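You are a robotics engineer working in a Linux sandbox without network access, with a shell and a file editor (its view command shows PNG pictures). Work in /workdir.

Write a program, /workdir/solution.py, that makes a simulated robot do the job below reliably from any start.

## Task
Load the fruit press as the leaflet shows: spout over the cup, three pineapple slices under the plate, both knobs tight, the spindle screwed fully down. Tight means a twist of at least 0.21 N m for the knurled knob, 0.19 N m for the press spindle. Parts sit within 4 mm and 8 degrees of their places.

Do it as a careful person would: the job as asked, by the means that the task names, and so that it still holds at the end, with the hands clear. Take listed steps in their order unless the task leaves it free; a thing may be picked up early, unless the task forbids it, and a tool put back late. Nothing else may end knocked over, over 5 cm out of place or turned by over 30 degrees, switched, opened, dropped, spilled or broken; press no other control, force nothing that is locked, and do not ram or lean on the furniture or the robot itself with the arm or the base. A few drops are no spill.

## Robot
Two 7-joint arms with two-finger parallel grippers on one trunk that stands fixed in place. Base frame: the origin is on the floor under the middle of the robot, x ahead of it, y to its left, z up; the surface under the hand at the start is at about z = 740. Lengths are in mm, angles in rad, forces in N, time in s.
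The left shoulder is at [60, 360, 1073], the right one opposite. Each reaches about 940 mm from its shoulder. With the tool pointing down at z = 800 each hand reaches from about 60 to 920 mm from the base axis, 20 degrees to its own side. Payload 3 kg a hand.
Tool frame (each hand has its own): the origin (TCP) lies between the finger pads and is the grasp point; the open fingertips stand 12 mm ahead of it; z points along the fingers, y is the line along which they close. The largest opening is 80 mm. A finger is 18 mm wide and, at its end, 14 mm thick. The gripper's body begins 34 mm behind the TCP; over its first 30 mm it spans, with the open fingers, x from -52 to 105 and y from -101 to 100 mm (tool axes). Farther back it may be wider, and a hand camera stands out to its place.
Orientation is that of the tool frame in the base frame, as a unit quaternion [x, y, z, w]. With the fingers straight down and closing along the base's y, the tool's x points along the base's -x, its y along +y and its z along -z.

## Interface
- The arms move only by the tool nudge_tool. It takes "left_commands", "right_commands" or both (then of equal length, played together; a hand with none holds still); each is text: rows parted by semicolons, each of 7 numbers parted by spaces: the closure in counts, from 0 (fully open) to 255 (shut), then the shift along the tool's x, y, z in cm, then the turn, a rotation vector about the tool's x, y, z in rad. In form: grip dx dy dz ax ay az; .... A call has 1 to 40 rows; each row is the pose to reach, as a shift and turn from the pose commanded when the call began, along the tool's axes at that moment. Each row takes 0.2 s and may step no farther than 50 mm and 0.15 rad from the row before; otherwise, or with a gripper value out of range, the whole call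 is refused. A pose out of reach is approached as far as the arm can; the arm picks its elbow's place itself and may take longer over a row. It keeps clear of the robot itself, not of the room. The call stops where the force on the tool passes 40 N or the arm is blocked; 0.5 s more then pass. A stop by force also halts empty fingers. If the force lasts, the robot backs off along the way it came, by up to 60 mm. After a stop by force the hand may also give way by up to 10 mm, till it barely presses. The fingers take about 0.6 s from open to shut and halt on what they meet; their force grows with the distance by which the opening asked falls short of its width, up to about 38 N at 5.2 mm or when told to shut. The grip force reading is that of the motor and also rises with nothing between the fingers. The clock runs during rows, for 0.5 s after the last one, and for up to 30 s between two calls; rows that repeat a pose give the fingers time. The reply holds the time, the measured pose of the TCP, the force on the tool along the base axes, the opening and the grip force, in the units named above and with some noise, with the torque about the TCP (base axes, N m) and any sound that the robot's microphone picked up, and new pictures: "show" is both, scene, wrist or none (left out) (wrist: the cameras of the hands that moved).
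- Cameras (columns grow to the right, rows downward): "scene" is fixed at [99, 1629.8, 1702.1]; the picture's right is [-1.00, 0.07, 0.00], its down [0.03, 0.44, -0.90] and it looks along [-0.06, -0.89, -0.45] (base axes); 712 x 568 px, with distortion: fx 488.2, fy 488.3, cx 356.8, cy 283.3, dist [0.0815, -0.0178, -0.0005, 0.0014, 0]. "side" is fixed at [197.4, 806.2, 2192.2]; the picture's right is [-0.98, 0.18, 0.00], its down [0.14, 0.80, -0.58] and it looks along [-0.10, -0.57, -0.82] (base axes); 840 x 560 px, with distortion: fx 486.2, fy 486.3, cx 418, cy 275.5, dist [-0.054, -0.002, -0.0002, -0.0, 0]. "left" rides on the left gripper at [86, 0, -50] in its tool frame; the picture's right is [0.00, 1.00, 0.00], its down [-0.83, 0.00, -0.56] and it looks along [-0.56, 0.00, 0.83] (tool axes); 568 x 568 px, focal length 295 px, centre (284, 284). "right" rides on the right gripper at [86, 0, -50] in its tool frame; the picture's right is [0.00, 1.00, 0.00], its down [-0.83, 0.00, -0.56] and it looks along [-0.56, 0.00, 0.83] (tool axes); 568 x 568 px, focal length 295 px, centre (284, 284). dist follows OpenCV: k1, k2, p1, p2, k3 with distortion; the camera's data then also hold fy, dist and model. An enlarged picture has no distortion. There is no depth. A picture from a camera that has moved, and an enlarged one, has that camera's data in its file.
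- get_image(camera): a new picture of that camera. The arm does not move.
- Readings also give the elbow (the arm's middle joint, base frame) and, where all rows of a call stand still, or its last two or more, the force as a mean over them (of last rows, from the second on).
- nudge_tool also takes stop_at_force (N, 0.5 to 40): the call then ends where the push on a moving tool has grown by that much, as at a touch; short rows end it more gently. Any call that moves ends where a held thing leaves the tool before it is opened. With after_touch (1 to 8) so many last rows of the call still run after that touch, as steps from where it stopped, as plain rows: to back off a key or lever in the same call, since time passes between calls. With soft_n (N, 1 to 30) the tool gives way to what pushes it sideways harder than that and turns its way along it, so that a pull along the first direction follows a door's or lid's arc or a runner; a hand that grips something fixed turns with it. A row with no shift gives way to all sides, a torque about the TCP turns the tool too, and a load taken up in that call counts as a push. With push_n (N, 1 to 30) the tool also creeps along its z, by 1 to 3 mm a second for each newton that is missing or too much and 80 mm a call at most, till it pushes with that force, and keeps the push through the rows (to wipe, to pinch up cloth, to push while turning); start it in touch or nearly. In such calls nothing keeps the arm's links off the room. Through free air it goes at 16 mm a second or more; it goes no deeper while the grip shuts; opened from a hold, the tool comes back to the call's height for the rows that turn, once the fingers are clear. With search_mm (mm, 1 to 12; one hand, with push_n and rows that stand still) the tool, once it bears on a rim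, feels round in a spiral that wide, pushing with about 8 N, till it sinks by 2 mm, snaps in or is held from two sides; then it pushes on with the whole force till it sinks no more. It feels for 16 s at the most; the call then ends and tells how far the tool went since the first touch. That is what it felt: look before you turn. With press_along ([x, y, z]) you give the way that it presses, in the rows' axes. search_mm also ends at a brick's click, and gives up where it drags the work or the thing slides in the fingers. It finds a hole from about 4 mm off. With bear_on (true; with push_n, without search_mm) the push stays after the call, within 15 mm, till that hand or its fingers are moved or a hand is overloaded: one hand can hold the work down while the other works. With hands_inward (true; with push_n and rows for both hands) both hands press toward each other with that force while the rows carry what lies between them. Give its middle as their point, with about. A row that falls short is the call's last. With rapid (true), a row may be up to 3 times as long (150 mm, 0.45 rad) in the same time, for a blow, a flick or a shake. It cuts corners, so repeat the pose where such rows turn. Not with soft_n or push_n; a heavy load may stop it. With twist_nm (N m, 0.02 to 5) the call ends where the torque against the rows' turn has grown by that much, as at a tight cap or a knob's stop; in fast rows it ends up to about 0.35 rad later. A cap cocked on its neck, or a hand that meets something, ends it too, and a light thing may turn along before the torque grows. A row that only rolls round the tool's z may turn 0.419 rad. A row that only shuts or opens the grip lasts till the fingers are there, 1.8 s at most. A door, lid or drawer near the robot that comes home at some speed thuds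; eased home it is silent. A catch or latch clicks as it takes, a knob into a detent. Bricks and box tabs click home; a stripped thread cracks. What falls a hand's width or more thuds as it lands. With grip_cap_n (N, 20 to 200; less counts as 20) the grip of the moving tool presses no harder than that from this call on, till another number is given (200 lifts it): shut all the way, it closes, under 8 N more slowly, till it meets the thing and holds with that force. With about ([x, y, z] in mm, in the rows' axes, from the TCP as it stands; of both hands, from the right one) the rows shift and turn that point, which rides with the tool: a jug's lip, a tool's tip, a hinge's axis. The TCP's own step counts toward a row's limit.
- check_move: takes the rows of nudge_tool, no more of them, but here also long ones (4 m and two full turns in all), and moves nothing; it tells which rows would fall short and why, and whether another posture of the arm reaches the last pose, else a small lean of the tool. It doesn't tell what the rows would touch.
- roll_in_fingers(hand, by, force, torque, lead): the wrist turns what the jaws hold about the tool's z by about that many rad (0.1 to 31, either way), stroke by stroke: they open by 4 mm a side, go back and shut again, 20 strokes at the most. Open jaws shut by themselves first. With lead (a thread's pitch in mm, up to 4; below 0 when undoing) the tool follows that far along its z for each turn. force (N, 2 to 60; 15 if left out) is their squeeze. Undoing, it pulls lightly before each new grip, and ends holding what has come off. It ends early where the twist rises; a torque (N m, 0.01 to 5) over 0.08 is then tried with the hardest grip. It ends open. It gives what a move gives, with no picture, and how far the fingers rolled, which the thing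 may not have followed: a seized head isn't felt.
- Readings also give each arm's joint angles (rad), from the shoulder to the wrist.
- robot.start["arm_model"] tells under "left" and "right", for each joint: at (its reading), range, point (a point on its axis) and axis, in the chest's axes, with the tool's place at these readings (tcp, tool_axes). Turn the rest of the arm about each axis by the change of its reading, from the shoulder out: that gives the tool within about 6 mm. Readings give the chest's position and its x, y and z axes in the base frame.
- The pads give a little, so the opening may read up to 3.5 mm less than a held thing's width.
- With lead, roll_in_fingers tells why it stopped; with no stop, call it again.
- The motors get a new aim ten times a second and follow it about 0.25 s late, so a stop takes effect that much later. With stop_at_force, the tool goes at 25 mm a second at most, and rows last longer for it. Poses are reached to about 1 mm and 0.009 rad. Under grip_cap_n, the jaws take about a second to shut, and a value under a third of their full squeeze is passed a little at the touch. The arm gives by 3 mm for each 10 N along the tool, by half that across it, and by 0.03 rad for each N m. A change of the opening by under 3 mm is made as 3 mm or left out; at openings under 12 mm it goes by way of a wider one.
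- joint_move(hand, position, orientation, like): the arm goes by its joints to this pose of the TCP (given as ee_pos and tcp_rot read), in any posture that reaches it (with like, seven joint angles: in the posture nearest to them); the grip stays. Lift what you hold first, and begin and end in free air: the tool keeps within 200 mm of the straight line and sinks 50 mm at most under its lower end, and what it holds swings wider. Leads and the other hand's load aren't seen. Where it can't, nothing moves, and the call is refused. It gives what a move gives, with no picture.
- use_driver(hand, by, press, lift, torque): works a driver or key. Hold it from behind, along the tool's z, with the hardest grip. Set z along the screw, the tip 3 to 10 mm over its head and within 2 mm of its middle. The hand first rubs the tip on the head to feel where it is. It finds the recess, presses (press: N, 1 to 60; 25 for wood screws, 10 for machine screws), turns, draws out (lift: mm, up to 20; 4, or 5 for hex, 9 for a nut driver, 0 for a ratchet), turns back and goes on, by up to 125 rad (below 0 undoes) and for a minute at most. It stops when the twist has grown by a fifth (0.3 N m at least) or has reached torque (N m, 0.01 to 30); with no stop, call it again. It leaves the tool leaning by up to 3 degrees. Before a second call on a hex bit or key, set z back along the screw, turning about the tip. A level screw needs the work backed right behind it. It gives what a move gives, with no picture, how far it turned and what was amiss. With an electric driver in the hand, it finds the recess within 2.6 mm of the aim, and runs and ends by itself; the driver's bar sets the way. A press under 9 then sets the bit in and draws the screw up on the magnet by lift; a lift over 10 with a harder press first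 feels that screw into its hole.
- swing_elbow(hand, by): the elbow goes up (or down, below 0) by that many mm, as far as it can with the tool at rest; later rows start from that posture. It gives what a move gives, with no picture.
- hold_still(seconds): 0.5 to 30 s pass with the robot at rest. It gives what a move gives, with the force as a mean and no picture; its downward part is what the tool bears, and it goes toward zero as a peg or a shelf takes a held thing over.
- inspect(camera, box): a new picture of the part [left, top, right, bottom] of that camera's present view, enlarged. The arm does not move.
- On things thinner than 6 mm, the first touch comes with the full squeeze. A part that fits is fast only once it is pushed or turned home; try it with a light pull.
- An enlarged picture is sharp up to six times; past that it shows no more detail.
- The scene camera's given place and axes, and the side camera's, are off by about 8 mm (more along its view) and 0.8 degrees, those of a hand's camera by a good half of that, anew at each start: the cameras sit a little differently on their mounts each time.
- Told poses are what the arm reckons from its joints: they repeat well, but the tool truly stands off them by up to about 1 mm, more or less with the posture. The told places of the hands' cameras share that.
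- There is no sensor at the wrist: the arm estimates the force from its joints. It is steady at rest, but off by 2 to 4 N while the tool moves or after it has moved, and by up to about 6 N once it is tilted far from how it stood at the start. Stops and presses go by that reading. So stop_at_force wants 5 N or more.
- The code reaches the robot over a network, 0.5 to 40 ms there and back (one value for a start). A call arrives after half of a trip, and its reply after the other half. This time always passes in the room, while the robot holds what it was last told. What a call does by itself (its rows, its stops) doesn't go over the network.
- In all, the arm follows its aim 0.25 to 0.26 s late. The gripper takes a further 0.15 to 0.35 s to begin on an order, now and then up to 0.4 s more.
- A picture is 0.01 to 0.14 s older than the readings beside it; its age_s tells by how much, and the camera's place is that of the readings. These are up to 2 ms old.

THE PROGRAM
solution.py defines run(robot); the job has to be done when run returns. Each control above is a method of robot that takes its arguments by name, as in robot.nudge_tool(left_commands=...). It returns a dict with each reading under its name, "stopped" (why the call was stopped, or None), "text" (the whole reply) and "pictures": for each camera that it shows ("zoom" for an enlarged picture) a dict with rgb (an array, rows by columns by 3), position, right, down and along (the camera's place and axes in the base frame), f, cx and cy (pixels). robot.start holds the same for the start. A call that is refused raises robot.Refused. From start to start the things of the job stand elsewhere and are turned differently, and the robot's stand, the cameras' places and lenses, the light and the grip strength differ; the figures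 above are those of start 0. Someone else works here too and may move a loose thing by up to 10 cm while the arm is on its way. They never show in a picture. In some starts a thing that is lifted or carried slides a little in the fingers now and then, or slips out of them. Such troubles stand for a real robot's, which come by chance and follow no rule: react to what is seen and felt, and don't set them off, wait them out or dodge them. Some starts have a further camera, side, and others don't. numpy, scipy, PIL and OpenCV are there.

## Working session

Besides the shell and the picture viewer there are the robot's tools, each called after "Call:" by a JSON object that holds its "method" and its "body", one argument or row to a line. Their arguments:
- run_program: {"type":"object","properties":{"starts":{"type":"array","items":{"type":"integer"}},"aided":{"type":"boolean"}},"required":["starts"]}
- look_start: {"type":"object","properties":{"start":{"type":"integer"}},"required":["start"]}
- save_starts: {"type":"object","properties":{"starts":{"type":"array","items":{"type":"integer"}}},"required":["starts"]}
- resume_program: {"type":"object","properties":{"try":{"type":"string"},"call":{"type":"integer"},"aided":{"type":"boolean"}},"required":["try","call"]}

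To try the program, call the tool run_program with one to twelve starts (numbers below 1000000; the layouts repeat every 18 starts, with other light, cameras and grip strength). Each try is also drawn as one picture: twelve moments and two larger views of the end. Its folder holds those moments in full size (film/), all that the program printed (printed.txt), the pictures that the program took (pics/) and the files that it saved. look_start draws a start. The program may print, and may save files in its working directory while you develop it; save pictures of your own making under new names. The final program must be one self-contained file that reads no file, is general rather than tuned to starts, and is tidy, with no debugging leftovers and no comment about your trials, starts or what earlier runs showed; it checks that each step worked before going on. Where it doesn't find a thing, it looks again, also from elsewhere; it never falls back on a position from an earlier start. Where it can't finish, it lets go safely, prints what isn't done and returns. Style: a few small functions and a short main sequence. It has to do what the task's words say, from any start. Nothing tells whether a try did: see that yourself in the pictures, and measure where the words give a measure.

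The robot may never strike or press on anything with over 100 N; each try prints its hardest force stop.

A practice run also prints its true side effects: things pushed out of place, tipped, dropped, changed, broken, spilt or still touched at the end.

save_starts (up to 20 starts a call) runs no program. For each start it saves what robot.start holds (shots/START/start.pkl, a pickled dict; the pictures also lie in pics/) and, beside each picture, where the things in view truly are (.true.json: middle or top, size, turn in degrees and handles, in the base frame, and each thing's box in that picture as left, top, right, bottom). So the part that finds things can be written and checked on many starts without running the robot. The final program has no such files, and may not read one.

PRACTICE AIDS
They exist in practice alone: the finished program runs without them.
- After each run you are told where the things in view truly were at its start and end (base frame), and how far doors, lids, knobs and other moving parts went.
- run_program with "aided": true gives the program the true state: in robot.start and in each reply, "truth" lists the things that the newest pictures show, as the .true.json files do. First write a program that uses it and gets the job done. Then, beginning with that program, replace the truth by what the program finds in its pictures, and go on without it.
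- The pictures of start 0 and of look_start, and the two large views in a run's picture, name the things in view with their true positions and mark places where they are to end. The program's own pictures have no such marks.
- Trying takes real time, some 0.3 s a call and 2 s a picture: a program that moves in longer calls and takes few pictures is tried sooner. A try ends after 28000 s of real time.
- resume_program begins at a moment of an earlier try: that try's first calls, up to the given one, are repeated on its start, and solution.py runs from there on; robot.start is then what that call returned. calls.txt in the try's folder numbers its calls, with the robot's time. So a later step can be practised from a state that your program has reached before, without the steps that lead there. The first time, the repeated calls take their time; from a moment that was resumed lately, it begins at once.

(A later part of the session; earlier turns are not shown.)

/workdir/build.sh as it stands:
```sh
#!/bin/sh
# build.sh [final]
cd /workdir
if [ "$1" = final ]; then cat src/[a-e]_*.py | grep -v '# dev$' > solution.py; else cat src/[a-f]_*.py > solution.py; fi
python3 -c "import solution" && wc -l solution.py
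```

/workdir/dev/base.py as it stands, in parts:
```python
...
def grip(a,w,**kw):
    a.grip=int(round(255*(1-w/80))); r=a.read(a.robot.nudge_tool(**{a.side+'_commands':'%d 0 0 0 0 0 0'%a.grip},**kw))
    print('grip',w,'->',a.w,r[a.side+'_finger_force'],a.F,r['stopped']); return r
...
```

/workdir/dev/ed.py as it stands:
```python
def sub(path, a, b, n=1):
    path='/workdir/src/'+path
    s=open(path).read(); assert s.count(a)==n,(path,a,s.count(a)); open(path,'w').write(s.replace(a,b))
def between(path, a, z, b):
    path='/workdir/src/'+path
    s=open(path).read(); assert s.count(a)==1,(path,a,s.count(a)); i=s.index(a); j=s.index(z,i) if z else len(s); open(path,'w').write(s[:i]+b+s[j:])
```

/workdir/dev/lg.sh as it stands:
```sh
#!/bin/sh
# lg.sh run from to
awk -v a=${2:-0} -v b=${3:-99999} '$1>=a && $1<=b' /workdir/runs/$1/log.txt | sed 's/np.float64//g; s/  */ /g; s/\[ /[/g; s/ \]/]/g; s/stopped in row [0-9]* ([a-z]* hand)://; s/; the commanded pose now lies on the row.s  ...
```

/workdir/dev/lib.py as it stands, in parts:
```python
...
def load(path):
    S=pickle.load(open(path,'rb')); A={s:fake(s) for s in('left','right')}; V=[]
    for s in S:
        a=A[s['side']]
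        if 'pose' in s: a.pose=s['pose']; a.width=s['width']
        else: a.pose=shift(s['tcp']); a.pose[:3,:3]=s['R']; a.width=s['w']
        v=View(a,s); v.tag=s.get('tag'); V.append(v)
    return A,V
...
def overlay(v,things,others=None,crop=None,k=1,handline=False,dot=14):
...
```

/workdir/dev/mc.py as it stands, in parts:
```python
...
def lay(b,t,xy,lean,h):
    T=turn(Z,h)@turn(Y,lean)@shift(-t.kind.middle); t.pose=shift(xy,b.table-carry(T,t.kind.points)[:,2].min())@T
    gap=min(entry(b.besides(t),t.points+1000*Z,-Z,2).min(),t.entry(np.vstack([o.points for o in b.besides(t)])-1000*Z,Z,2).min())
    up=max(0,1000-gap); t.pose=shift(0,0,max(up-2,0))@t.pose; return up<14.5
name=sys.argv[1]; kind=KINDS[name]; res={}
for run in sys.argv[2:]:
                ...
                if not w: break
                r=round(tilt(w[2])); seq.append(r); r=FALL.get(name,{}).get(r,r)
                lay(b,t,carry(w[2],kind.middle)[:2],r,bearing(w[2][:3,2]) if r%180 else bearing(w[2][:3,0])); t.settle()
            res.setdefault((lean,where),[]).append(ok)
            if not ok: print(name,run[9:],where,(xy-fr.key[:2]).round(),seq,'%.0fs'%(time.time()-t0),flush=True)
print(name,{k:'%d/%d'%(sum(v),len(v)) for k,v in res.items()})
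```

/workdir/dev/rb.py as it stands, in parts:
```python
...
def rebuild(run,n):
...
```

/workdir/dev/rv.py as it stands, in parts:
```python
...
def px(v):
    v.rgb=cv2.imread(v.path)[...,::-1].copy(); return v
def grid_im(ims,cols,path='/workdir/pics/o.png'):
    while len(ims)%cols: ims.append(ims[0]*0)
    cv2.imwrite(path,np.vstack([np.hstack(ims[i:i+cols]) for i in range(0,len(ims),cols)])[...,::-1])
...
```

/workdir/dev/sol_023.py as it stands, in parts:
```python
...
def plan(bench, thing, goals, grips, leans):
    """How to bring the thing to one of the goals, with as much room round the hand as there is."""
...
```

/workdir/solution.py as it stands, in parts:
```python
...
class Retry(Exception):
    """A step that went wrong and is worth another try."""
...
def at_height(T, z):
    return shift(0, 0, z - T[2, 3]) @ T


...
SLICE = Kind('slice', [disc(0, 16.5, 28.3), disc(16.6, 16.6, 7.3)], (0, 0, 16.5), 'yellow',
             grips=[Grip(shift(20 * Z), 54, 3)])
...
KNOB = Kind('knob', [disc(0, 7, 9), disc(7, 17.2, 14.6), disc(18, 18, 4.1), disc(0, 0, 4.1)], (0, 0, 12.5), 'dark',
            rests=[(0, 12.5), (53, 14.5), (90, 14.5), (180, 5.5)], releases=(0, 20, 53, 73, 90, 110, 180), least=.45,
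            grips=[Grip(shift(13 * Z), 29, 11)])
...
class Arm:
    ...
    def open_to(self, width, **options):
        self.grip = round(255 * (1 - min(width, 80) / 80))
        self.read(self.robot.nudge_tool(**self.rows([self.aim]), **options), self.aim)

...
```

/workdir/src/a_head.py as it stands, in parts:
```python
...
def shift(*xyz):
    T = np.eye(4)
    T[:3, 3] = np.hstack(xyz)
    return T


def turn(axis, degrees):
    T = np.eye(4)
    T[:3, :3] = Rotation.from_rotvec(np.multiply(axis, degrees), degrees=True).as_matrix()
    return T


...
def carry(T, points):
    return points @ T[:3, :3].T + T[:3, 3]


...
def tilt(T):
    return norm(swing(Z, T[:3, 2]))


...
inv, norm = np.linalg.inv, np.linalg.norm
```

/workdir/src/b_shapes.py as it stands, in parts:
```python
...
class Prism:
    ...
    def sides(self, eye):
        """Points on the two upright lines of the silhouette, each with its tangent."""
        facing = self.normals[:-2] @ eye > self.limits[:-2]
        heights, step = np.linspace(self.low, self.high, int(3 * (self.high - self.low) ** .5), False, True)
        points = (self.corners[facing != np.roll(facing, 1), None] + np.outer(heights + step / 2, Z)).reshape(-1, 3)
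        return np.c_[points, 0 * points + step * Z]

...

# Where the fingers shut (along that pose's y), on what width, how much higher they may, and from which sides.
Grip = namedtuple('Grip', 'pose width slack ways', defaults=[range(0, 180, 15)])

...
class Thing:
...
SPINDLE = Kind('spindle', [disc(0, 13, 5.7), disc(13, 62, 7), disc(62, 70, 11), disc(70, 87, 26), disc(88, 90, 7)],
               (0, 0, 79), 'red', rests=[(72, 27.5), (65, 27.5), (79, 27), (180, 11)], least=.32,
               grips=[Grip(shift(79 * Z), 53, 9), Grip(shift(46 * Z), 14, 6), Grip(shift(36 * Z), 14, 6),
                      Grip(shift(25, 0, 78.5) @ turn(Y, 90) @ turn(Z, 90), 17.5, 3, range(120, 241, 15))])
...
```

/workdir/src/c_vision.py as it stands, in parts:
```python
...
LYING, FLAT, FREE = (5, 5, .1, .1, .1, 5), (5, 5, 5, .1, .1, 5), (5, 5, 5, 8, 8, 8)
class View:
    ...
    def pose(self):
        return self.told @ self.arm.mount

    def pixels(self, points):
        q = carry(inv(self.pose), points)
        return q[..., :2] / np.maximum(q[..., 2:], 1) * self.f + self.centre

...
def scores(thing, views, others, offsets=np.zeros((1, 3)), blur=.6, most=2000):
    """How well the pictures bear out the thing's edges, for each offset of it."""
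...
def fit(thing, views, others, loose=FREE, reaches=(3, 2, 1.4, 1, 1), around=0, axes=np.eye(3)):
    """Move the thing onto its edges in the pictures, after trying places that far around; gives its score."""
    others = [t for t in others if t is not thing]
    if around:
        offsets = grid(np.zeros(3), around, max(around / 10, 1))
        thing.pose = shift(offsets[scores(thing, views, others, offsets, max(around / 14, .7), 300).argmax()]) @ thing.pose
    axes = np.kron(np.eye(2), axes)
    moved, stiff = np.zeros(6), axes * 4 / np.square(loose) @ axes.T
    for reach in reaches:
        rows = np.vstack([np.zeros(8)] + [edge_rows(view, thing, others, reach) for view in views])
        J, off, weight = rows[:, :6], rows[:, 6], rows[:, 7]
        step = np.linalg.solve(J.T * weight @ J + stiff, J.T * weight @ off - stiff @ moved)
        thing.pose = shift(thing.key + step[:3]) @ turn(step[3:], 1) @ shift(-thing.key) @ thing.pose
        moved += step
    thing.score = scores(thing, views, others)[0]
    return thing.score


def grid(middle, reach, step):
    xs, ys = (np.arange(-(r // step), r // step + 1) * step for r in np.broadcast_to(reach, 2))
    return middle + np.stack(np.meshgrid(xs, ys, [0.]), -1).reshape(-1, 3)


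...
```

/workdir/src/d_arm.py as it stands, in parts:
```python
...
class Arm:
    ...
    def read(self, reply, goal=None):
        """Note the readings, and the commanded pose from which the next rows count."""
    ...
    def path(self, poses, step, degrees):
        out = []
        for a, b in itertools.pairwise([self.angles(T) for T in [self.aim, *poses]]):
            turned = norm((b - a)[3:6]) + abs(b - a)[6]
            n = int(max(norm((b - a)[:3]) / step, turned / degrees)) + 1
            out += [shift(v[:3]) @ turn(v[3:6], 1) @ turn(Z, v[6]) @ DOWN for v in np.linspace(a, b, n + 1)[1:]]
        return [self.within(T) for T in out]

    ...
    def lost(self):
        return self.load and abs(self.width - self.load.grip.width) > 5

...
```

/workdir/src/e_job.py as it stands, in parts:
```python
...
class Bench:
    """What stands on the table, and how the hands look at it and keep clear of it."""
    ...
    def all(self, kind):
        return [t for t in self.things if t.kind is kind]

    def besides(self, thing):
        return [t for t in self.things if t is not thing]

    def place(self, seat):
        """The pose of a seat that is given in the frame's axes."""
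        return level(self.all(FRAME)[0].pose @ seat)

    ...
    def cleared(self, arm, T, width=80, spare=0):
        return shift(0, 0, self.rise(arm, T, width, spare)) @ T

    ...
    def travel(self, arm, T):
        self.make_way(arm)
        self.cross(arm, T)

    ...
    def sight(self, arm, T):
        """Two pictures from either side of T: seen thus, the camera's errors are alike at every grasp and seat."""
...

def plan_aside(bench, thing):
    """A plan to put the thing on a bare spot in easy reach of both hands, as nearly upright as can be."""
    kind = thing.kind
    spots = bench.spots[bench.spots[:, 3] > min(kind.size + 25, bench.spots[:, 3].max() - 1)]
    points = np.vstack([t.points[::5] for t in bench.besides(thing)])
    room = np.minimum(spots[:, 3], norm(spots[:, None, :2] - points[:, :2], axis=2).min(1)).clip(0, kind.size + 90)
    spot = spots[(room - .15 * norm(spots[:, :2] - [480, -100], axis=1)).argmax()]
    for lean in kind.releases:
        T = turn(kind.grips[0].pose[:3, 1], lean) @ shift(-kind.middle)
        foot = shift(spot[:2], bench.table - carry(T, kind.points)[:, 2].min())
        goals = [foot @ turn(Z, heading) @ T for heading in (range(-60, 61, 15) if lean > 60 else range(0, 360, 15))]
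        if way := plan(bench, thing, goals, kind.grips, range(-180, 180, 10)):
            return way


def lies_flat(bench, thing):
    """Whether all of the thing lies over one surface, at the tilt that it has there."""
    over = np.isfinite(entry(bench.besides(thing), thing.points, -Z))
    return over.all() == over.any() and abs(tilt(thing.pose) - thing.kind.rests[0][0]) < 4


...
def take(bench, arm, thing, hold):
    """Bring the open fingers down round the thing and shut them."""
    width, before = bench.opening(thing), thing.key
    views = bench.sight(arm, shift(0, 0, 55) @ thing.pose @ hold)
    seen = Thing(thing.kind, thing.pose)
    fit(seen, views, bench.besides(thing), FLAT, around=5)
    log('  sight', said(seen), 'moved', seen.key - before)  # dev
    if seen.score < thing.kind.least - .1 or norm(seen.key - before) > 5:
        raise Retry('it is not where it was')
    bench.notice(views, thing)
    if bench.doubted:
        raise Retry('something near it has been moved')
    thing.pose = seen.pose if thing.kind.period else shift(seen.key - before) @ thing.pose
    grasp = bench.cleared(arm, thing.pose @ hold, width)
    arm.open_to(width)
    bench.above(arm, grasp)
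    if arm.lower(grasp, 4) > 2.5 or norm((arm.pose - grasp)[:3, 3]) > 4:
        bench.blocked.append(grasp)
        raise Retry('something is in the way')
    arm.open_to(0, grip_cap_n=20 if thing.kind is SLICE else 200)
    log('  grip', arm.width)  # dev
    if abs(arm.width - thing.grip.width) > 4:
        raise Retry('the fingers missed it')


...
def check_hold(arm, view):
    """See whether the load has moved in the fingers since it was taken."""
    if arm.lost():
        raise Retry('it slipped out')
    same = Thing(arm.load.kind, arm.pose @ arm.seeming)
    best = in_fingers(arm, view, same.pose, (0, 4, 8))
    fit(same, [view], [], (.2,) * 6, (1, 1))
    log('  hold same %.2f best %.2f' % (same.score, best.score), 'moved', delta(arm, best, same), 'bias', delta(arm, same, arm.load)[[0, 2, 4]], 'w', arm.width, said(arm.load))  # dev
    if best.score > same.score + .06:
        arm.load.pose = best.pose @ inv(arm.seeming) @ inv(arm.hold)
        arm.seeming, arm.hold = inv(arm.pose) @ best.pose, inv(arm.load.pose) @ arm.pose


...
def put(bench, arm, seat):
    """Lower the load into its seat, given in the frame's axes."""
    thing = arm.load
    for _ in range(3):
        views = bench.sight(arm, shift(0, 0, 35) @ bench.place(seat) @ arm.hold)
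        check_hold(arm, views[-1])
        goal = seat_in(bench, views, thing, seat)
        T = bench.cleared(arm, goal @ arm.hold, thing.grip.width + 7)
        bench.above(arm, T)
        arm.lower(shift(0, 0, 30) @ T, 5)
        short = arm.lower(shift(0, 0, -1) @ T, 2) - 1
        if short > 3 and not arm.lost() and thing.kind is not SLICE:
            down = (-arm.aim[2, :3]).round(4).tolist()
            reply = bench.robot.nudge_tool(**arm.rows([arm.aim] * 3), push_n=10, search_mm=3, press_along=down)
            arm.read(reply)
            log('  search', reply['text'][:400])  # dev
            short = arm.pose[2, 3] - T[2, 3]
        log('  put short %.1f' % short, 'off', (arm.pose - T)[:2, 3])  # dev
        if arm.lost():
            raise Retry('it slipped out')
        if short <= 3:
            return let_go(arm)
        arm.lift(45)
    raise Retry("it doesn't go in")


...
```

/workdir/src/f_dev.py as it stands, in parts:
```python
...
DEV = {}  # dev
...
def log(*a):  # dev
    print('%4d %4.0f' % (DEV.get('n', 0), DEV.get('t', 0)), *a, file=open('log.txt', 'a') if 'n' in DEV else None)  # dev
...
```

```bash
cd /workdir
cat dev/mc1.txt; pgrep -f mc.py; grep -h -E "RETRY|doubt|no plan|stop " runs/023_*/log.txt | cut -c1-170
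```

```text
plate 41 press [-22. 111.] [138] 302s
plate 41 press [115. -20.] [180] 60s
plate 50 press [45. 93.] [180] 85s
plate 45 press [70. 73.] [180] 152s
plate {(0, 'path'): '4/4', (0, 'press'): '4/4', (138, 'path'): '4/4', (138, 'press'): '3/4', (180, 'path'): '4/4', (180, 'press'): '1/4'}
knob 41 path [  96. -143.] [53] 62s
knob 41 press [ 24. -90.] [53] 94s
knob 41 press [-22. 111.] [90] 92s
knob 41 press [115. -20.] [180] 24s
knob 50 path [ 67. -61.] [0] 94s
knob 50 path [  33. -169.] [53] 39s
knob 50 press [  58. -155.] [53] 32s
knob 50 path [-40. -67.] [90] 76s
knob 45 press [-66. 100.] [53] 114s
knob 45 press [  13. -136.] [90] 49s
knob 45 press [  76. -117.] [180] 50s
29001
 156  231    stop right stopped in row 17 (right hand): the force on the tool changed by as much as was asked; the commanded pose now lies on the row's line, as far along
 289  462    stop right stopped in row 7 (right hand): the force on the tool changed by as much as was asked; the commanded pose now lies on the row's line, as far along 
 338  528    stop right stopped in row 7 (right hand): the force on the tool changed by as much as was asked; the commanded pose now lies on the row's line, as far along 
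 449  675    stop right stopped in row 17 (right hand): the force on the tool changed by as much as was asked; the commanded pose now lies on the row's line, as far along
 512  942    stop right stopped in row 17 (right hand): the force on the tool changed by as much as was asked; the commanded pose now lies on the row's line, as far along
 613 1333 RETRY spindle it is not where it was
 627 1358 RETRY spindle it is not where it was
 656 1415    stop left stopped in row 17 (left hand): the force on the tool changed by as much as was asked; the commanded pose now lies on the row's line, as far along a
 393  553    stop right stopped in row 15 (right hand): the force on the tool changed by as much as was asked; the commanded pose now lies on the row's line, as far along
 394  554    stop right stopped in row 4 (right hand): the force on the tool changed by as much as was asked; the commanded pose now lies on the row's line, as far along 
 458  829    stop right stopped in row 17 (right hand): the force on the tool changed by as much as was asked; the commanded pose now lies on the row's line, as far along
 506 1064   no plan
 577 1182    stop right stopped in row 17 (right hand): the force on the tool changed by as much as was asked; the commanded pose now lies on the row's line, as far along
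 308  464    stop right stopped in row 7 (right hand): the force on the tool changed by as much as was asked; the commanded pose now lies on the row's line, as far along 
 446  616    stop right stopped in row 16 (right hand): the force on the tool changed by as much as was asked; the commanded pose now lies on the row's line, as far along
 628 1240    stop right stopped in row 16 (right hand): the force on the tool changed by as much as was asked; the commanded pose now lies on the row's line, as far along
 629 1241    stop right stopped in row 3 (right hand): the force on the tool changed by as much as was asked; the commanded pose now lies on the row's line, as far along 
 257  397    stop right stopped in row 8 (right hand): the force on the tool changed by as much as was asked; the commanded pose now lies on the row's line, as far along 
 316  480 RETRY plate it is not where it was
 442  630    stop right stopped in row 17 (right hand): the force on the tool changed by as much as was asked; the commanded pose now lies on the row's line, as far along
 504  875    stop right stopped in row 16 (right hand): the force on the tool changed by as much as was asked; the commanded pose now lies on the row's line, as far along
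 505  876    stop right stopped in row 4 (right hand): the force on the tool changed by as much as was asked; the commanded pose now lies on the row's line, as far along 
 588 1166    stop right stopped in row 5 (right hand): the held thing left the tool; the commanded pose is now the measured one [469.4 -58.3 808.5] of [468.9 -58.8 807.6]
 588 1166 RETRY spindle stopped in row 5 (right hand): the held thing left the tool; the commanded pose is now the measured one
 628 1244    stop right stopped in row 17 (right hand): the force on the tool changed by as much as was asked; the commanded pose now lies on the row's line, as far along
 133  210    stop right stopped in row 17 (right hand): the force on the tool changed by as much as was asked; the commanded pose now lies on the row's line, as far along
 267  403    stop right stopped in row 6 (right hand): the force on the tool changed by as much as was asked; the commanded pose now lies on the row's line, as far along 
 472  882   no plan
 520  969    stop right stopped in row 17 (right hand): the force on the tool changed by as much as was asked; the commanded pose now lies on the row's line, as far along
 608 1262    stop right stopped in row 17 (right hand): the force on the tool changed by as much as was asked; the commanded pose now lies on the row's line, as far along
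 297  504    stop right stopped in row 7 (right hand): the force on the tool changed by as much as was asked; the commanded pose now lies on the row's line, as far along 
 365  587    stop right stopped in row 5 (right hand): the held thing left the tool; the commanded pose is now the measured one [ 658.7 -459.6  816.2] of [ 659.  -458.8  
 365  587 RETRY crossbar stopped in row 5 (right hand): the held thing left the tool; the commanded pose is now the measured one
 522  960    stop right stopped in row 15 (right hand): the force on the tool changed by as much as was asked; the commanded pose now lies on the row's line, as far along
 523  962    stop right stopped in row 4 (right hand): the force on the tool changed by as much as was asked; the commanded pose now lies on the row's line, as far along 
 580 1247    stop right stopped in row 5 (right hand): the held thing left the tool; the commanded pose is now the measured one [ 732.  -369.9  815. ] of [ 731.9 -370.1  
 580 1247 RETRY spindle stopped in row 5 (right hand): the held thing left the tool; the commanded pose is now the measured one
 641 1340    stop right stopped in row 17 (right hand): the force on the tool changed by as much as was asked; the commanded pose now lies on the row's line, as far along
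  87  135    stop left stopped in row 10 (left hand): the force on the tool changed by as much as was asked; the commanded pose now lies on the row's line, as far along a
  88  136    stop left stopped in row 4 (left hand): the force on the tool changed by as much as was asked; the commanded pose now lies on the row's line, as far along as
  98  167    stop left stopped in row 16 (left hand): the force on the tool changed by as much as was asked; the commanded pose now lies on the row's line, as far along a
  99  168    stop left stopped in row 4 (left hand): the force on the tool changed by as much as was asked; the commanded pose now lies on the row's line, as far along as
 186  322    stop left stopped in row 17 (left hand): the force on the tool changed by as much as was asked; the commanded pose now lies on the row's line, as far along a
 275  466    stop right stopped in row 7 (right hand): the force on the tool changed by as much as was asked; the commanded pose now lies on the row's line, as far along 
 330  572    stop right stopped in row 7 (right hand): the force on the tool changed by as much as was asked; the commanded pose now lies on the row's line, as far along 
 450  756    stop right stopped in row 17 (right hand): the force on the tool changed by as much as was asked; the commanded pose now lies on the row's line, as far along
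 492  973   no plan
 507  973   no plan
 554 1054    stop right stopped in row 17 (right hand): the force on the tool changed by as much as was asked; the commanded pose now lies on the row's line, as far along
 643 1340    stop right stopped in row 17 (right hand): the force on the tool changed by as much as was asked; the commanded pose now lies on the row's line, as far along
```

```bash
cd /workdir; grep -E "left the tool|slipped" runs/0{17,19,20,21,22,23}_*/log.txt | grep -v RETRY | sed 's/the held thing.*measured one//; s/runs.//; s/log.txt//' | cut -c1-170; grep -E "RETRY.*(left the tool|slipped)" runs/0{17,19,20,21,22,23}_*/log.txt | awk '{print $1,$2,$3,$5}'; ls -d runs/0{17,19,20,21,22,23}_* | wc -l
```

```text
020_start13/: 299  433    stop right stopped in row 4 (right hand):  [ 483.8 -288.3  791.8] of [ 484.2 -288.7  803.4] w 0.0
020_start29/: 429  624    stop right stopped in row 4 (right hand):  [ 785.5 -249.6  946.9] of [775.5 -60.2 963.7] w 0.0
021_start16/: 109  188    stop left stopped in row 6 (left hand):  [697.6 157.7 801. ] of [697.4 157.4 800. ] w 0.0
021_start16/: 617 1225    stop right stopped in row 5 (right hand):  [ 744.6 -345.5  823.8] of [ 461.2 -102.1  791.8] w 0.0
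021_start20/: 464  909    stop right stopped in row 6 (right hand):  [ 739.7 -495.4  796.5] of [ 739.8 -495.8  796.4] w 0.0
022_start37/: 320  532    stop right stopped in row 18 (right hand):  [ 705.8 -195.4  912.7] of [ 706.4 -195.6  912.3] w 0.0
022_start45/: 488 1005    stop right stopped in row 5 (right hand):  [ 562.5 -526.5  960.2] of [ 662.2 -234.   961.8] w 0.0
023_start53/: 588 1166    stop right stopped in row 5 (right hand):  [469.4 -58.3 808.5] of [468.9 -58.8 807.6] w 0.0
023_start55/: 365  587    stop right stopped in row 5 (right hand):  [ 658.7 -459.6  816.2] of [ 659.  -458.8  816.4] w 0.0
023_start55/: 580 1247    stop right stopped in row 5 (right hand):  [ 732.  -369.9  815. ] of [ 731.9 -370.1  815.4] w 29.1
runs/020_start13/log.txt: 299 433 plate
runs/020_start29/log.txt: 429 624 knob
runs/021_start16/log.txt: 109 188 pan
runs/021_start16/log.txt: 617 1225 spindle
runs/021_start20/log.txt: 464 909 knob
runs/022_start37/log.txt: 320 532 plate
runs/022_start45/log.txt: 488 1005 knob
runs/023_start53/log.txt: 588 1166 spindle
runs/023_start55/log.txt: 365 587 crossbar
runs/023_start55/log.txt: 580 1247 spindle
44
```

```bash
cd /workdir; W=190 dev/lg.sh 023_start25 560 665; W=190 dev/lg.sh 023_start56 80 104
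```

```text
 560 1222 roll 0.36 None 0.995 1 [601.7 -83. 924.2] 44.8
 561 1244 roll 0.24 the twist at the wrist rose to the torque asked for 0.017 2 [602.7 -82.8 924.6] 46.4
 569 1253 track frame 0.61 [600.7 -150.4 795.9] t0.1 [err [-1.5 0.6 -0.9] t0] moved [-0.3 0.1 -0.2] scores [0.61]
 569 1253 track knob 0.81 [600.9 -82.5 918.4] t0.0 [err [-1.1 0.5 -0.1] t0] moved [-0.3 -0.2 0.3] scores [0.71, 0.81]
 569 1253 seat knob [-0. -0.2 -0.] 0.0
 575 1260 track spindle 0.58 [766.2 -466.3 777.5] t63.4 [err [-0.9 -0.3 0.3] t65] moved [1. 0.7 0.9] scores [0.43, 0.58]
 575 1260 INSTALL spindle
 581 1267 track spindle 0.59 [766.2 -466.4 777.4] t63.2 [err [-0.9 -0.6 0.1] t65] moved [-0. -0.1 -0.1] scores [0.59]
 581 1267 seat spindle [-316.2 -165. -193.] 63.2
 583 1267 plan right cost 6.2 room 3 w 14 pick [801.5 -451.4 762.1 -2.6 6.2 0. 22.9] put [386. -43.1 761.1 1.7 1. 0. 120.] 13
 587 1289 sight spindle 0.53 [766.4 -466.1 776.5] t63.3 [err [-0.8 0.2 -0.8] t65] moved [0.2 0.3 -0.9]
 591 1298 grip 13.0
 596 1307 hold same 0.62 best 0.67 moved [0.2 0.1 1.1 -0. 1.5 -0.] bias [-1.4 1.9 -3.2] w 12.7 spindle 0.59 [406.2 -77.7 800.2] t72.1 [err [-0.9 -0.6 -1.3] t76]
 606 1320 track spindle 0.53 [405.1 -75.7 768.1] t71.2 [err [-0.1 -1. 0.2] t72] moved [-1.2 1.9 -1.9] scores [0.53]
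 606 1320 seat spindle [75. 195.6 -202.3] 71.2
 609 1327 plan left cost 7.1 room 8 w 53 pick [405.1 -75.7 768.1 27. 15.8 0. -59.7] put [600.8 -150.5 970.4 -40. -0.1 0. -89.9] 2
 613 1333 sight spindle 0.46 [409.9 -74.1 768.8] t71.2 [err [4.8 0.8 0.8] t72] moved [4.8 1.7 0.7]
 613 1333 RETRY spindle it is not where it was
 620 1346 track spindle 0.51 [405.2 -75.7 768.8] t71.2 [err [-0.1 -0.9 0.9] t72] moved [0.1 0. 0.7] scores [0.51]
 620 1346 seat spindle [75. 195.5 -201.5] 71.2
 623 1352 plan left cost 7.1 room 8 w 53 pick [405.2 -75.7 768.8 27. 15.8 0. -59.7] put [600.8 -150.5 970.4 -40. -0.1 0. -89.9] 2
 627 1358 sight spindle 0.45 [410. -74.1 768.7] t71.2 [err [5. 0.8 0.8] t72] moved [4.7 1.6 -0.1]
 627 1358 RETRY spindle it is not where it was
 635 1379 track spindle 0.51 [405.4 -75.4 768.6] t71.3 [err [0.1 -0.6 0.7] t72] moved [0.2 0.3 -0.2] scores [0.51]
 635 1379 seat spindle [75.3 195.3 -201.7] 71.3
 638 1385 plan left cost 7.2 room 8 w 53 pick [405.4 -75.4 768.6 27. 15.8 0. -59.7] put [600.8 -150.5 970.4 -40. -0.1 0. -89.9] 2
 642 1391 sight spindle 0.44 [410.1 -74.1 768.5] t71.3 [err [4.8 0.8 0.6] t72] moved [4.7 1.4 -0.1]
 646 1399 grip 53.5
 653 1408 hold same 0.37 best 0.50 moved [-0.6 -0.6 0.6 2. -0.4 -0.4] bias [-0.2 1.2 0.3] w 53.5 spindle 0.51 [632.3 -150.2 1006.5] t0.3 [err [1.5 0.8 1.5] t1]
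 653 1408 guide crossbar 0.77 [602.8 -115.1 905.9] t0.0 [err [0.7 -0.1 -0.2] t0] [1.9 -0.6]
 656 1415 stop left  FORCE [602.8 -150.4 970.9] of [603.3 -150.4 969.5] w 53.5
 656 1415 put short 0.4 off [-0.5 0.]
 84 128 hold same 0.70 best 0.80 moved [-1.3 0.1 1.1 0. -1.5 0.] bias [-0.1 -0.1 -0.1] w 50.4 cup 0.90 [562.7 -138.4 855.4] t0.2 [err [0.7 -0.4 0.5] t1]
 84 128 track frame 0.68 [672.8 -114. 795.7] t0.1 [err [1. 0.1 -1.] t0] moved [0.4 0.7 -0.4] scores [0.68]
 87 135 stop left  FORCE [580.2 -110.3 803.2] of [579.8 -109.8 787.3] w 49.3
 88 136 stop left  FORCE [580.2 -110.1 803.2] of [579.8 -109.8 787.3] w 49.3
 89 153 search time: 153.3
 89 153 put short 14.4 off [-0.3 -1.9]
 95 158 hold same -0.05 best 0.36 moved [2.6 0.4 8.8 -1.1 2.5 0.1] bias [-0.1 -0.3 -0.2] w 49.1 cup 0.90 [597.9 -83.1 855.4] t0.2 [err [-0.1 -0.1 13.5] t2]
 95 158 track frame 0.69 [672.9 -114. 795.9] t0.0 [err [1.1 0.1 -0.9] t0] moved [0.1 -0. 0.1] scores [0.69]
 98 167 stop left  FORCE [580.1 -109.7 802.2] of [580. -109.9 796.5] w 49.1
 99 168 stop left  FORCE [580.2 -109.8 802.1] of [580. -109.9 796.5] w 49.1
 100 185 search time: 185.2
 100 185 put short 4.5 off [-4.5 0.1]
```

```bash
cd /workdir; W=190 dev/lg.sh 023_start56 66 84; W=190 dev/lg.sh 023_start56 101 125; cd dev; OMP_NUM_THREADS=1 python3 rv.py 023_start56 78 84 95 106; cp ../pics/o.png ../pics/o1.png;  OMP_NUM_THREADS=1 python3 rv.py 023_start25 611 613 620
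```

```text
 69 108 plan left cost 0.9 room 8 w 51 pick [736.3 322.1 775.8 -8.2 -5.7 0. -55.4] put [580.5 -110.9 788.1 -5.4 -8.4 0. -32.4] 29
 73 112 sight cup 0.87 [736.6 322.1 759.9] t0.0 [err [0.6 0.1 0.] t0] moved [0.3 0. 0.]
 77 120 grip 50.7
 84 128 hold same 0.70 best 0.80 moved [-1.3 0.1 1.1 0. -1.5 0.] bias [-0.1 -0.1 -0.1] w 50.4 cup 0.90 [562.7 -138.4 855.4] t0.2 [err [0.7 -0.4 0.5] t1]
 84 128 track frame 0.68 [672.8 -114. 795.7] t0.1 [err [1. 0.1 -1.] t0] moved [0.4 0.7 -0.4] scores [0.68]
 106 190 hold same 0.35 best 0.58 moved [-0.4 0.1 4.3 -0.9 -2.1 0.] bias [-0.1 -0.3 -0.2] w 49.1 cup 0.90 [597.5 -83.2 848.3] t0.2 [err [-2.5 0.8 3.5] t6]
 106 190 track frame 0.69 [672.7 -114.1 796.1] t0.0 [err [1. 0.1 -0.6] t0] moved [-0.2 -0.1 0.2] scores [0.69]
 109 199 put short 0.4 off [-0. -0.1]
 118 213 track frame 0.70 [672.1 -114.3 795.8] t0.1 [err [0.3 -0.1 -1.] t0] moved [-0.6 -0.2 -0.3] scores [0.7]
 118 213 track cup 1.00 [581.9 -110.6 771.6] t0.0 [err [-0.1 -0.6 -0.2] t0] moved [1.8 -0.1 -0.2] scores [0.9, 1.0]
 118 213 seat cup [-0. 1.6 0.] 0.0
 118 213 INSTALL pan
```

View /workdir/pics/o1.png

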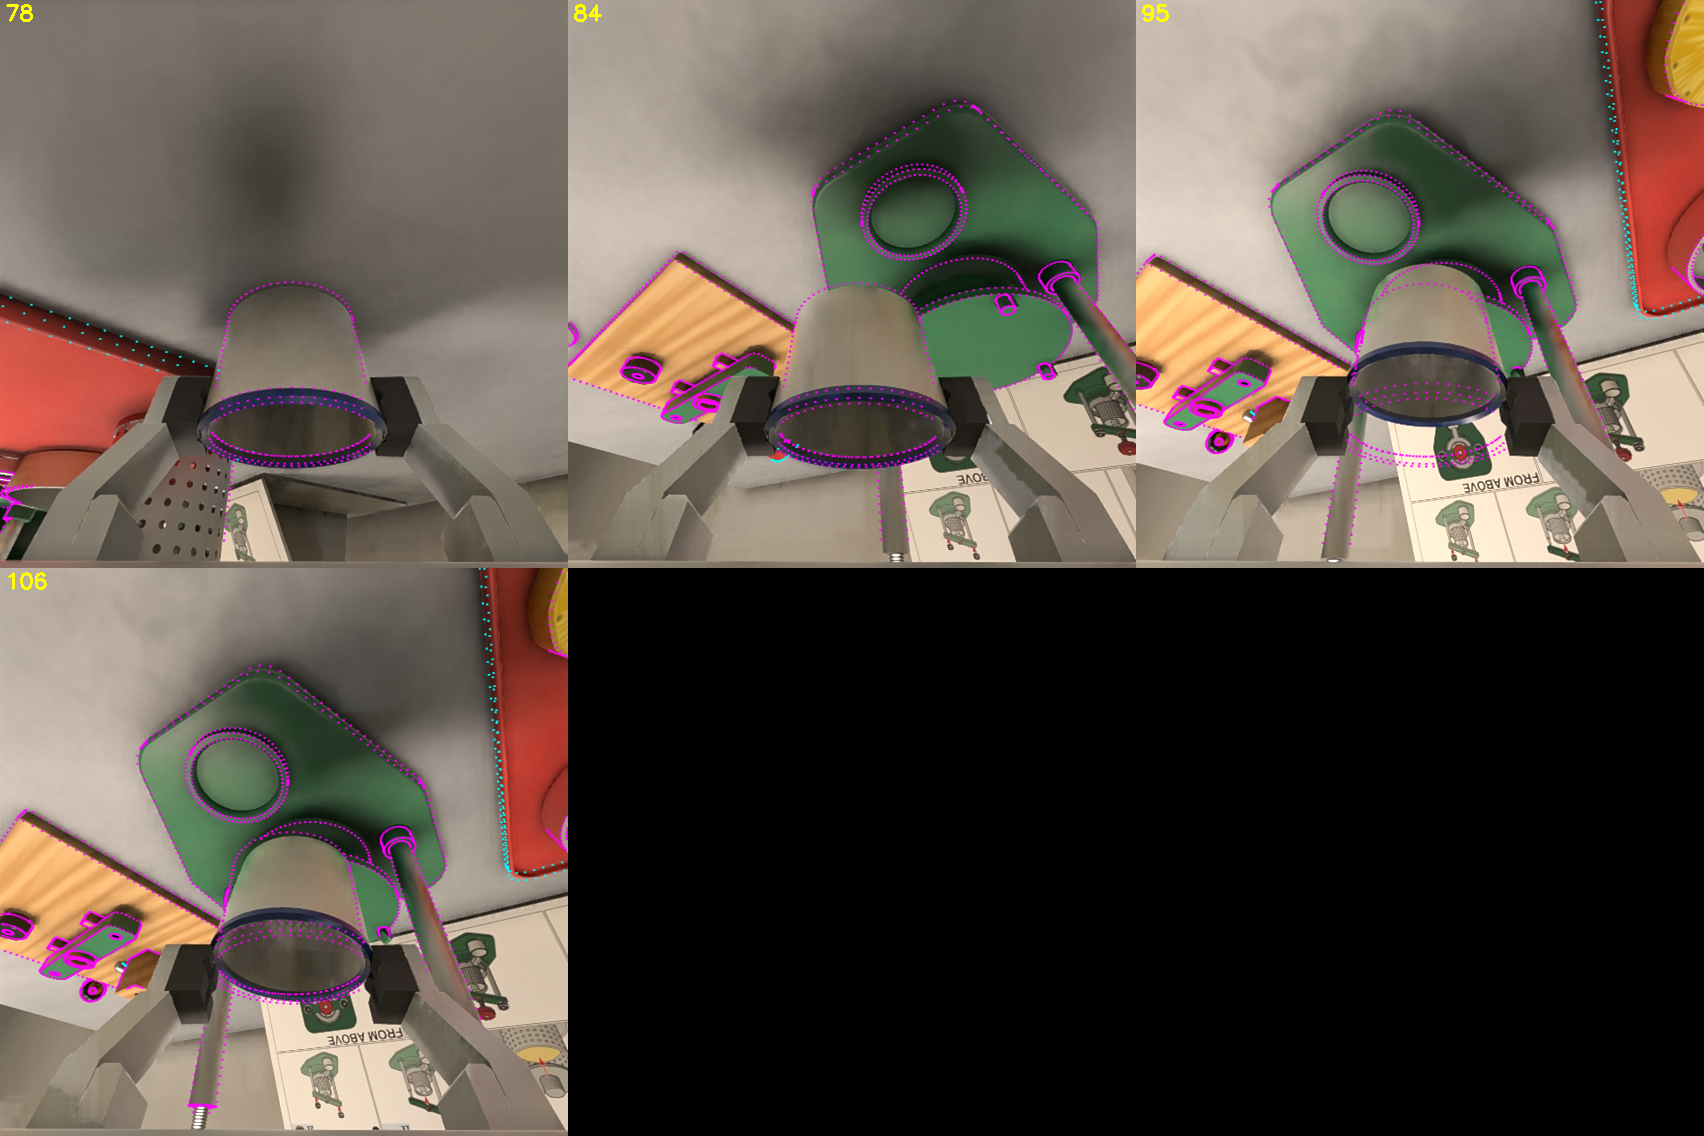

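View /workdir/pics/o.png

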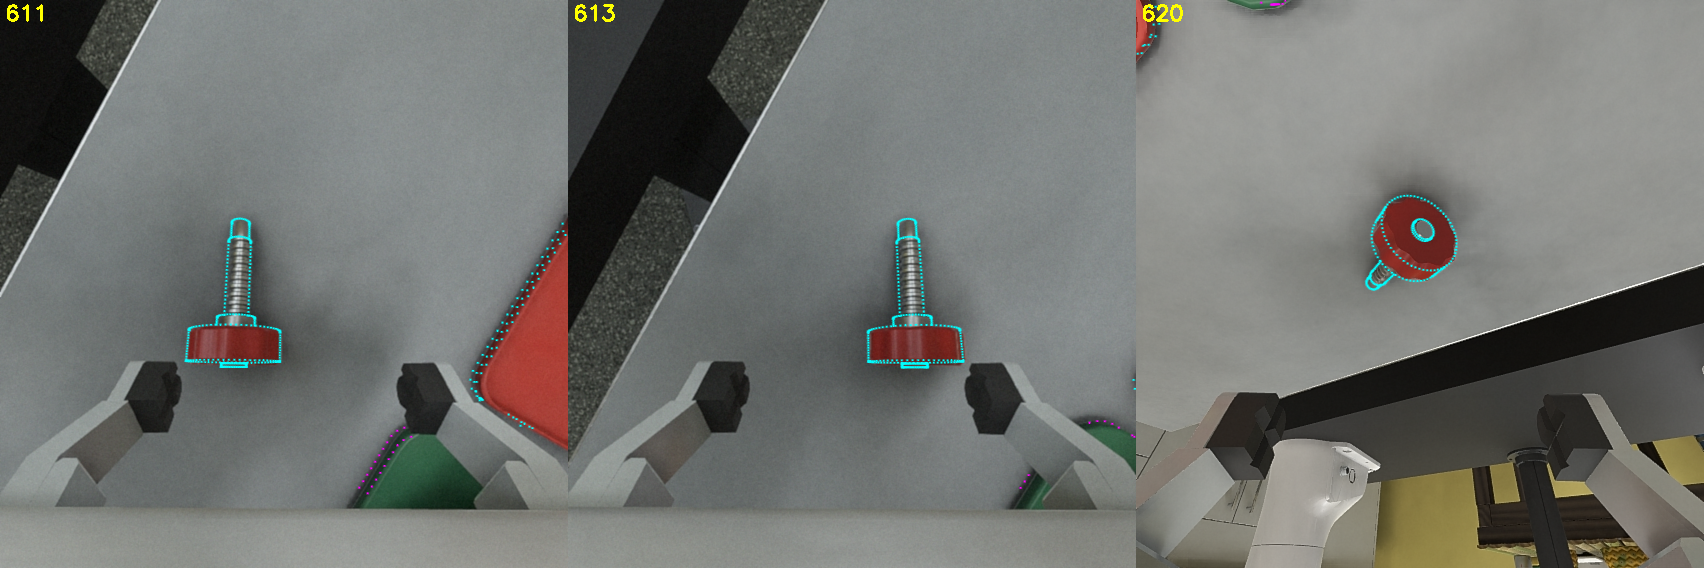

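```bash
cd /workdir/dev; cat > t22.py <<'E'
from rb import *
b,V=rebuild('023_start25',613); t,=b.all(SPINDLE); vs=[px(v) for v in V if v.n in(611,613)]
for ar in 0,5:
    s=Thing(SPINDLE,t.pose); fit(s,vs,b.besides(t),FLAT,around=ar); print(ar,s.score,s.key-t.key)
off=grid(np.zeros(3),5,1); print((100*scores(t,vs,b.besides(t),off,.7,300)).round().reshape(11,11))
E
OMP_NUM_THREADS=1 python3 t22.py; cat mc1.txt | tail -n +17
```

```text
0 0.3982695103446197 [ 0.8 -0.4  0.2]
5 0.4555630253497103 [4.8 1.7 0.7]
[[ 29.  29.  27.  22.  13.  11.   8.   9.   8.  12.  12.]
 [ 32.  34.  38.  37.  28.  20.  12.   5.   4.  10.  15.]
 [ 31.  36.  43.  44.  40.  37.  26.  13.  10.   7.  10.]
 [ 24.  38.  39.  40.  43.  45.  35.  29.  24.  16.  14.]
 [ 21.  31.  35.  38.  40.  42.  43.  44.  37.  31.  25.]
 [ 19.  19.  22.  27.  35.  38.  40.  46.  44.  44.  40.]
 [ 12.  14.  15.  19.  21.  32.  39.  39.  40.  49.  50.]
 [  6.   5.  10.  13.  14.  21.  28.  32.  40.  44.  47.]
 [  0.   1.   3.   7.  12.  17.  18.  25.  31.  41.  41.]
 [ -3.  -4.  -1.   2.   5.  10.  12.  17.  28.  30.  27.]
 [-11.  -8.  -2.  -2.  -1.   2.   6.  14.  20.  21.  18.]]
```

```bash
cd /workdir/dev; cat >> t22.py <<'E'
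ims=[]
for T in (t,s):
    for v in vs:
        im=overlay(v,[T],k=4,dot=12); c=(v.pixels(carry(t.pose,SPINDLE.middle))*4).astype(int); ims.append(im[c[1]-330:c[1]+400,c[0]-220:c[0]+220])
grid_im(ims,4)
E
OMP_NUM_THREADS=1 python3 t22.py >/dev/null
```

```text
(no output)
```

View /workdir/pics/o.png

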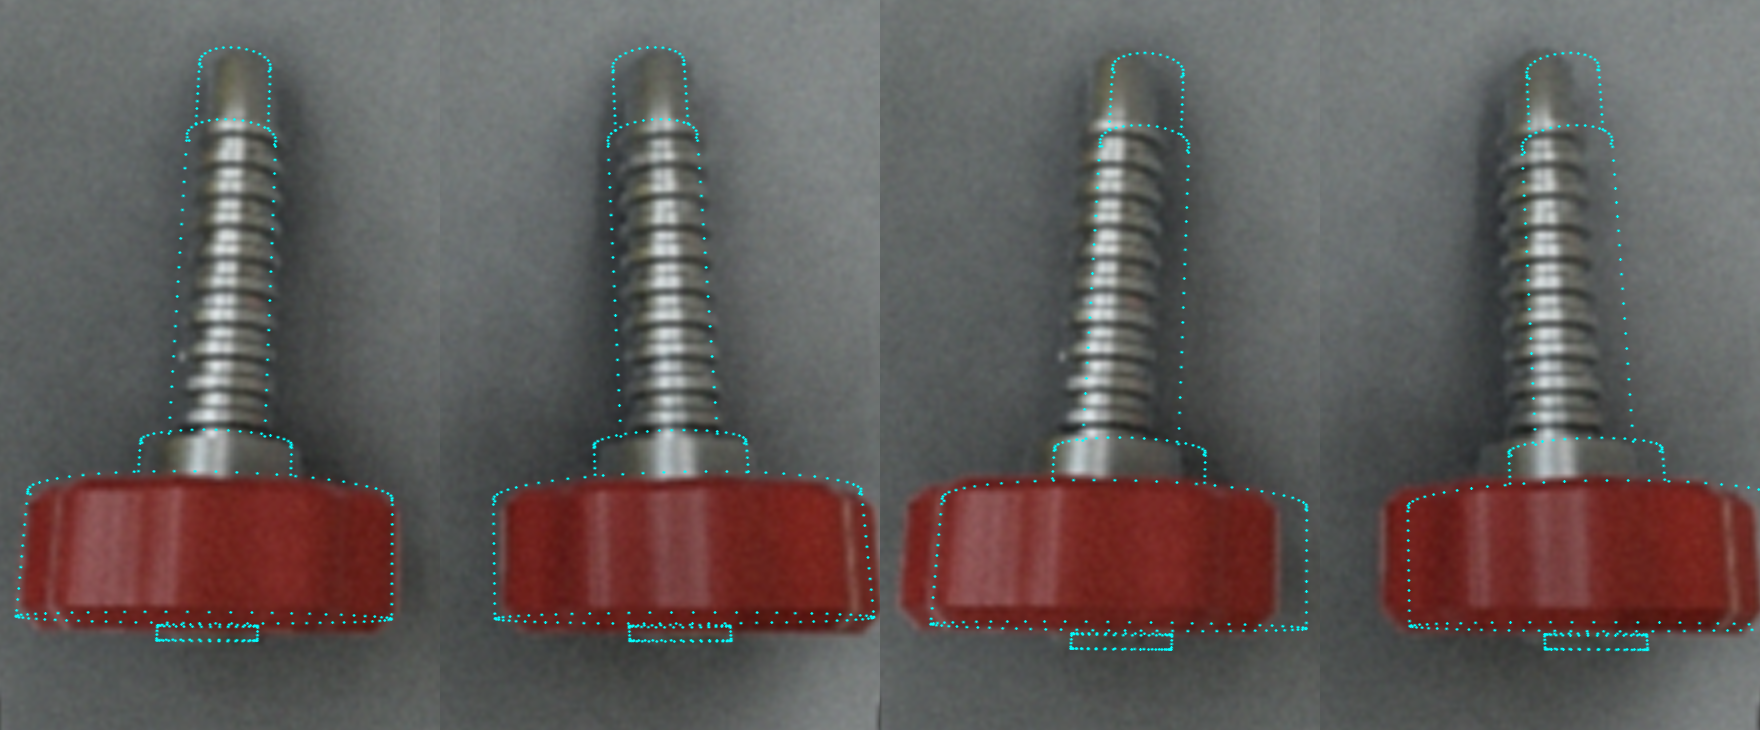

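```bash
cd /workdir; pkill -f "for k in" ; pkill -f mc.py; sleep 1; pkill -f mc.py; cat dev/ed.py; cat > /tmp/e1.py <<'E'
import sys; sys.path.insert(0,'/workdir/dev')
from ed import *
sub('c_vision.py','''        thing.pose = shift(offsets[scores(thing, views, others, offsets, max(around / 14, .7), 300).argmax()]) @ thing.pose
''','''        values = scores(thing, views, others, offsets, max(around / 14, .7), 300) - .07 * norm(offsets, axis=1) / around
        thing.pose = shift(offsets[values.argmax()]) @ thing.pose
''')
sub('b_shapes.py','''# Where the fingers shut (along that pose's y), on what width, how much higher they may, and from which sides.
Grip = namedtuple('Grip', 'pose width slack ways', defaults=[range(0, 180, 15)])''','''# Where the fingers shut (along that pose's y), on what width, how much higher they may, from which sides,
# and by how much the width that they find may differ.
Grip = namedtuple('Grip', 'pose width slack ways give', defaults=[range(0, 180, 15), 4])''')
sub('d_arm.py','''abs(self.width - self.load.grip.width) > 5''','''abs(self.width - self.load.grip.width) > self.load.grip.give + 1''')
sub('e_job.py','''abs(arm.width - thing.grip.width) > 4:''','''abs(arm.width - thing.grip.width) > thing.grip.give:''')
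sub('e_job.py','''norm(seen.key - before) > 5:''','''norm(seen.key - before) > 7:''')
sub('e_job.py','''(0, 4, 8))''','''(0, 4, 8, 12, 16))''')
between('e_job.py','def plan_aside(','def lies_flat(','''def rough_grips(thing):
    """Grips across a thing's outline from all sides, whichever way it lies; it may turn in them."""
    for way in range(0, 180, 15):
        points = carry(turn(Z, -way), thing.points)
        middle, (_, width, height) = (points.min(0) + points.max(0)) / 2, np.ptp(points, axis=0)
        if width < 72:
            yield Grip(inv(thing.pose) @ turn(Z, way) @ shift(middle), width, height / 2 + 4, [0], width - 4)


def plan_aside(bench, thing):
    """A plan to put the thing on a bare spot in easy reach of both hands, as nearly upright as can be;
    failing that, just as it lies."""
    kind = thing.kind
    spots = bench.spots[bench.spots[:, 3] > min(kind.size + 25, bench.spots[:, 3].max() - 1)]
    points = np.vstack([t.points[::5] for t in bench.besides(thing)])
    room = np.minimum(spots[:, 3], norm(spots[:, None, :2] - points[:, :2], axis=2).min(1)).clip(0, kind.size + 90)
    spot = spots[(room - .15 * norm(spots[:, :2] - [480, -100], axis=1)).argmax()]
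    ways = [(turn(kind.grips[0].pose[:3, 1], lean), kind.grips) for lean in kind.releases]
    for T, grips in ways + [(shift(-thing.pose[:3, 3]) @ thing.pose, list(rough_grips(thing)))]:
        T = T @ shift(-kind.middle)
        foot = shift(spot[:2], bench.table - carry(T, kind.points)[:, 2].min())
        headings = range(-60, 61, 15) if tilt(T) > 60 and grips is kind.grips else range(0, 360, 15)
        if way := plan(bench, thing, [foot @ turn(Z, a) @ T for a in headings], grips, range(-180, 180, 10)):
            return way


''')
E
python3 /tmp/e1.py; ./build.sh; cd dev; python3 - <<'E'
s=open('mc.py').read()
s=s.replace("name=sys.argv[1]","""_r=Bench.rise; MEMO={}
def rise(b,arm,T,width=80,spare=0):
    k=(arm.side,b.room,width,spare,arm.load is None,*np.round(T.ravel(),2))
    if k not in MEMO: MEMO[k]=_r(b,arm,T,width,spare)
    return MEMO[k]
Bench.rise=rise
name=sys.argv[1]""").replace("    gap=min(","    MEMO.clear(); gap=min(").replace("r=round(tilt(w[2])); seq.append(r);","r=round(tilt(w[2])); seq.append((r,'rough') if t.grip.give!=4 else r);").replace("if not ok: print(","if not ok or 'rough' in str(seq): print(ok,")
open('mc.py','w').write(s)
E
pgrep -af mc.py; (OMP_NUM_THREADS=1 timeout 560 python3 mc.py knob 022_start41 022_start50 022_start45 022_start51 > mc2.txt 2>&1 &  OMP_NUM_THREADS=1 timeout 560 python3 mc.py plate 022_start41 022_start50 022_start45 022_start51 > mc3.txt 2>&1; wait); cat mc2.txt mc3.txt
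```

```text
def sub(path, a, b, n=1):
    path='/workdir/src/'+path
    s=open(path).read(); assert s.count(a)==n,(path,a,s.count(a)); open(path,'w').write(s.replace(a,b))
def between(path, a, z, b):
    path='/workdir/src/'+path
    s=open(path).read(); assert s.count(a)==1,(path,a,s.count(a)); i=s.index(a); j=s.index(z,i) if z else len(s); open(path,'w').write(s[:i]+b+s[j:])
1356 solution.py
True knob 41 path [  96. -143.] [53, (53, 'rough')] 19s
True knob 41 press [ 24. -90.] [53, (53, 'rough')] 38s
True knob 41 press [-22. 111.] [90, (90, 'rough'), 20] 49s
False knob 41 press [115. -20.] [180] 29s
False knob 50 path [ 67. -61.] [0] 36s
True knob 50 path [  33. -169.] [53, (53, 'rough')] 9s
True knob 50 press [  58. -155.] [53, (53, 'rough')] 7s
False knob 50 path [-40. -67.] [90] 51s
True knob 45 press [-66. 100.] [53, (53, 'rough')] 38s
True knob 45 press [  13. -136.] [90, (90, 'rough'), 20] 24s
True knob 45 press [  76. -117.] [180, (180, 'rough'), 110, 20] 43s
True plate 41 press [-22. 111.] [138, (138, 'rough'), 55] 91s
False plate 41 press [115. -20.] [180] 42s
False plate 50 press [45. 93.] [180] 63s
True plate 45 press [70. 73.] [180, (180, 'rough'), 138, 55] 105s
plate {(0, 'path'): '4/4', (0, 'press'): '4/4', (138, 'path'): '4/4', (138, 'press'): '4/4', (180, 'path'): '4/4', (180, 'press'): '2/4'}
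```

```bash
cd /workdir; for i in 1 2 3 4 5 6 7 8; do pkill -f "mc.py"; sleep 1; done; pgrep -af mc.py; cat > /tmp/e2.py <<'E'
import sys; sys.path.insert(0,'/workdir/dev')
from ed import *
sub('e_job.py','''    thing = arm.load
    for _ in range(3):
        views = bench.sight(''','''    thing = arm.load
    mishap(bench, arm, seat)  # dev
    for _ in range(3):
        views = bench.sight(''')
open('/workdir/src/f_dev.py','a').write('''DROPS = 1  # dev
def mishap(bench, arm, seat):  # dev
    import os  # dev
    rng = DEV.setdefault('rng', np.random.default_rng(int(sum(bench.robot.start['left_ee_pos']) * 10)))  # dev
    t = arm.load  # dev
    if not DROPS or hasattr(t, 'dropped'): return  # dev
    t.dropped = 1  # dev
    if rng.random() > {SLICE: .3, KNOB: .4}.get(t.kind, .6): return  # dev
    T = bench.cleared(arm, shift(0, 0, 35) @ bench.place(seat) @ arm.hold @ shift(0, 32, 0), arm.width, 16)  # dev
    path = arm.path([T], 10, 5); f = rng.uniform(.2, 1.1); P = path[min(int(f * len(path)), len(path) - 1)]  # dev
    bench.travel(arm, bench.cleared(arm, at_height(P, T[2, 3]), arm.width, 16))  # dev
    arm.open_to(80); arm.open_to(0); log('DROP', t.kind.name, '%.2f' % f, arm.pose[:3, 3])  # dev
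    raise Retry('test drop')  # dev
''')
E
python3 /tmp/e2.py; ./build.sh; cp solution.py dev/sol_024.py
```

```text
1370 solution.py
```

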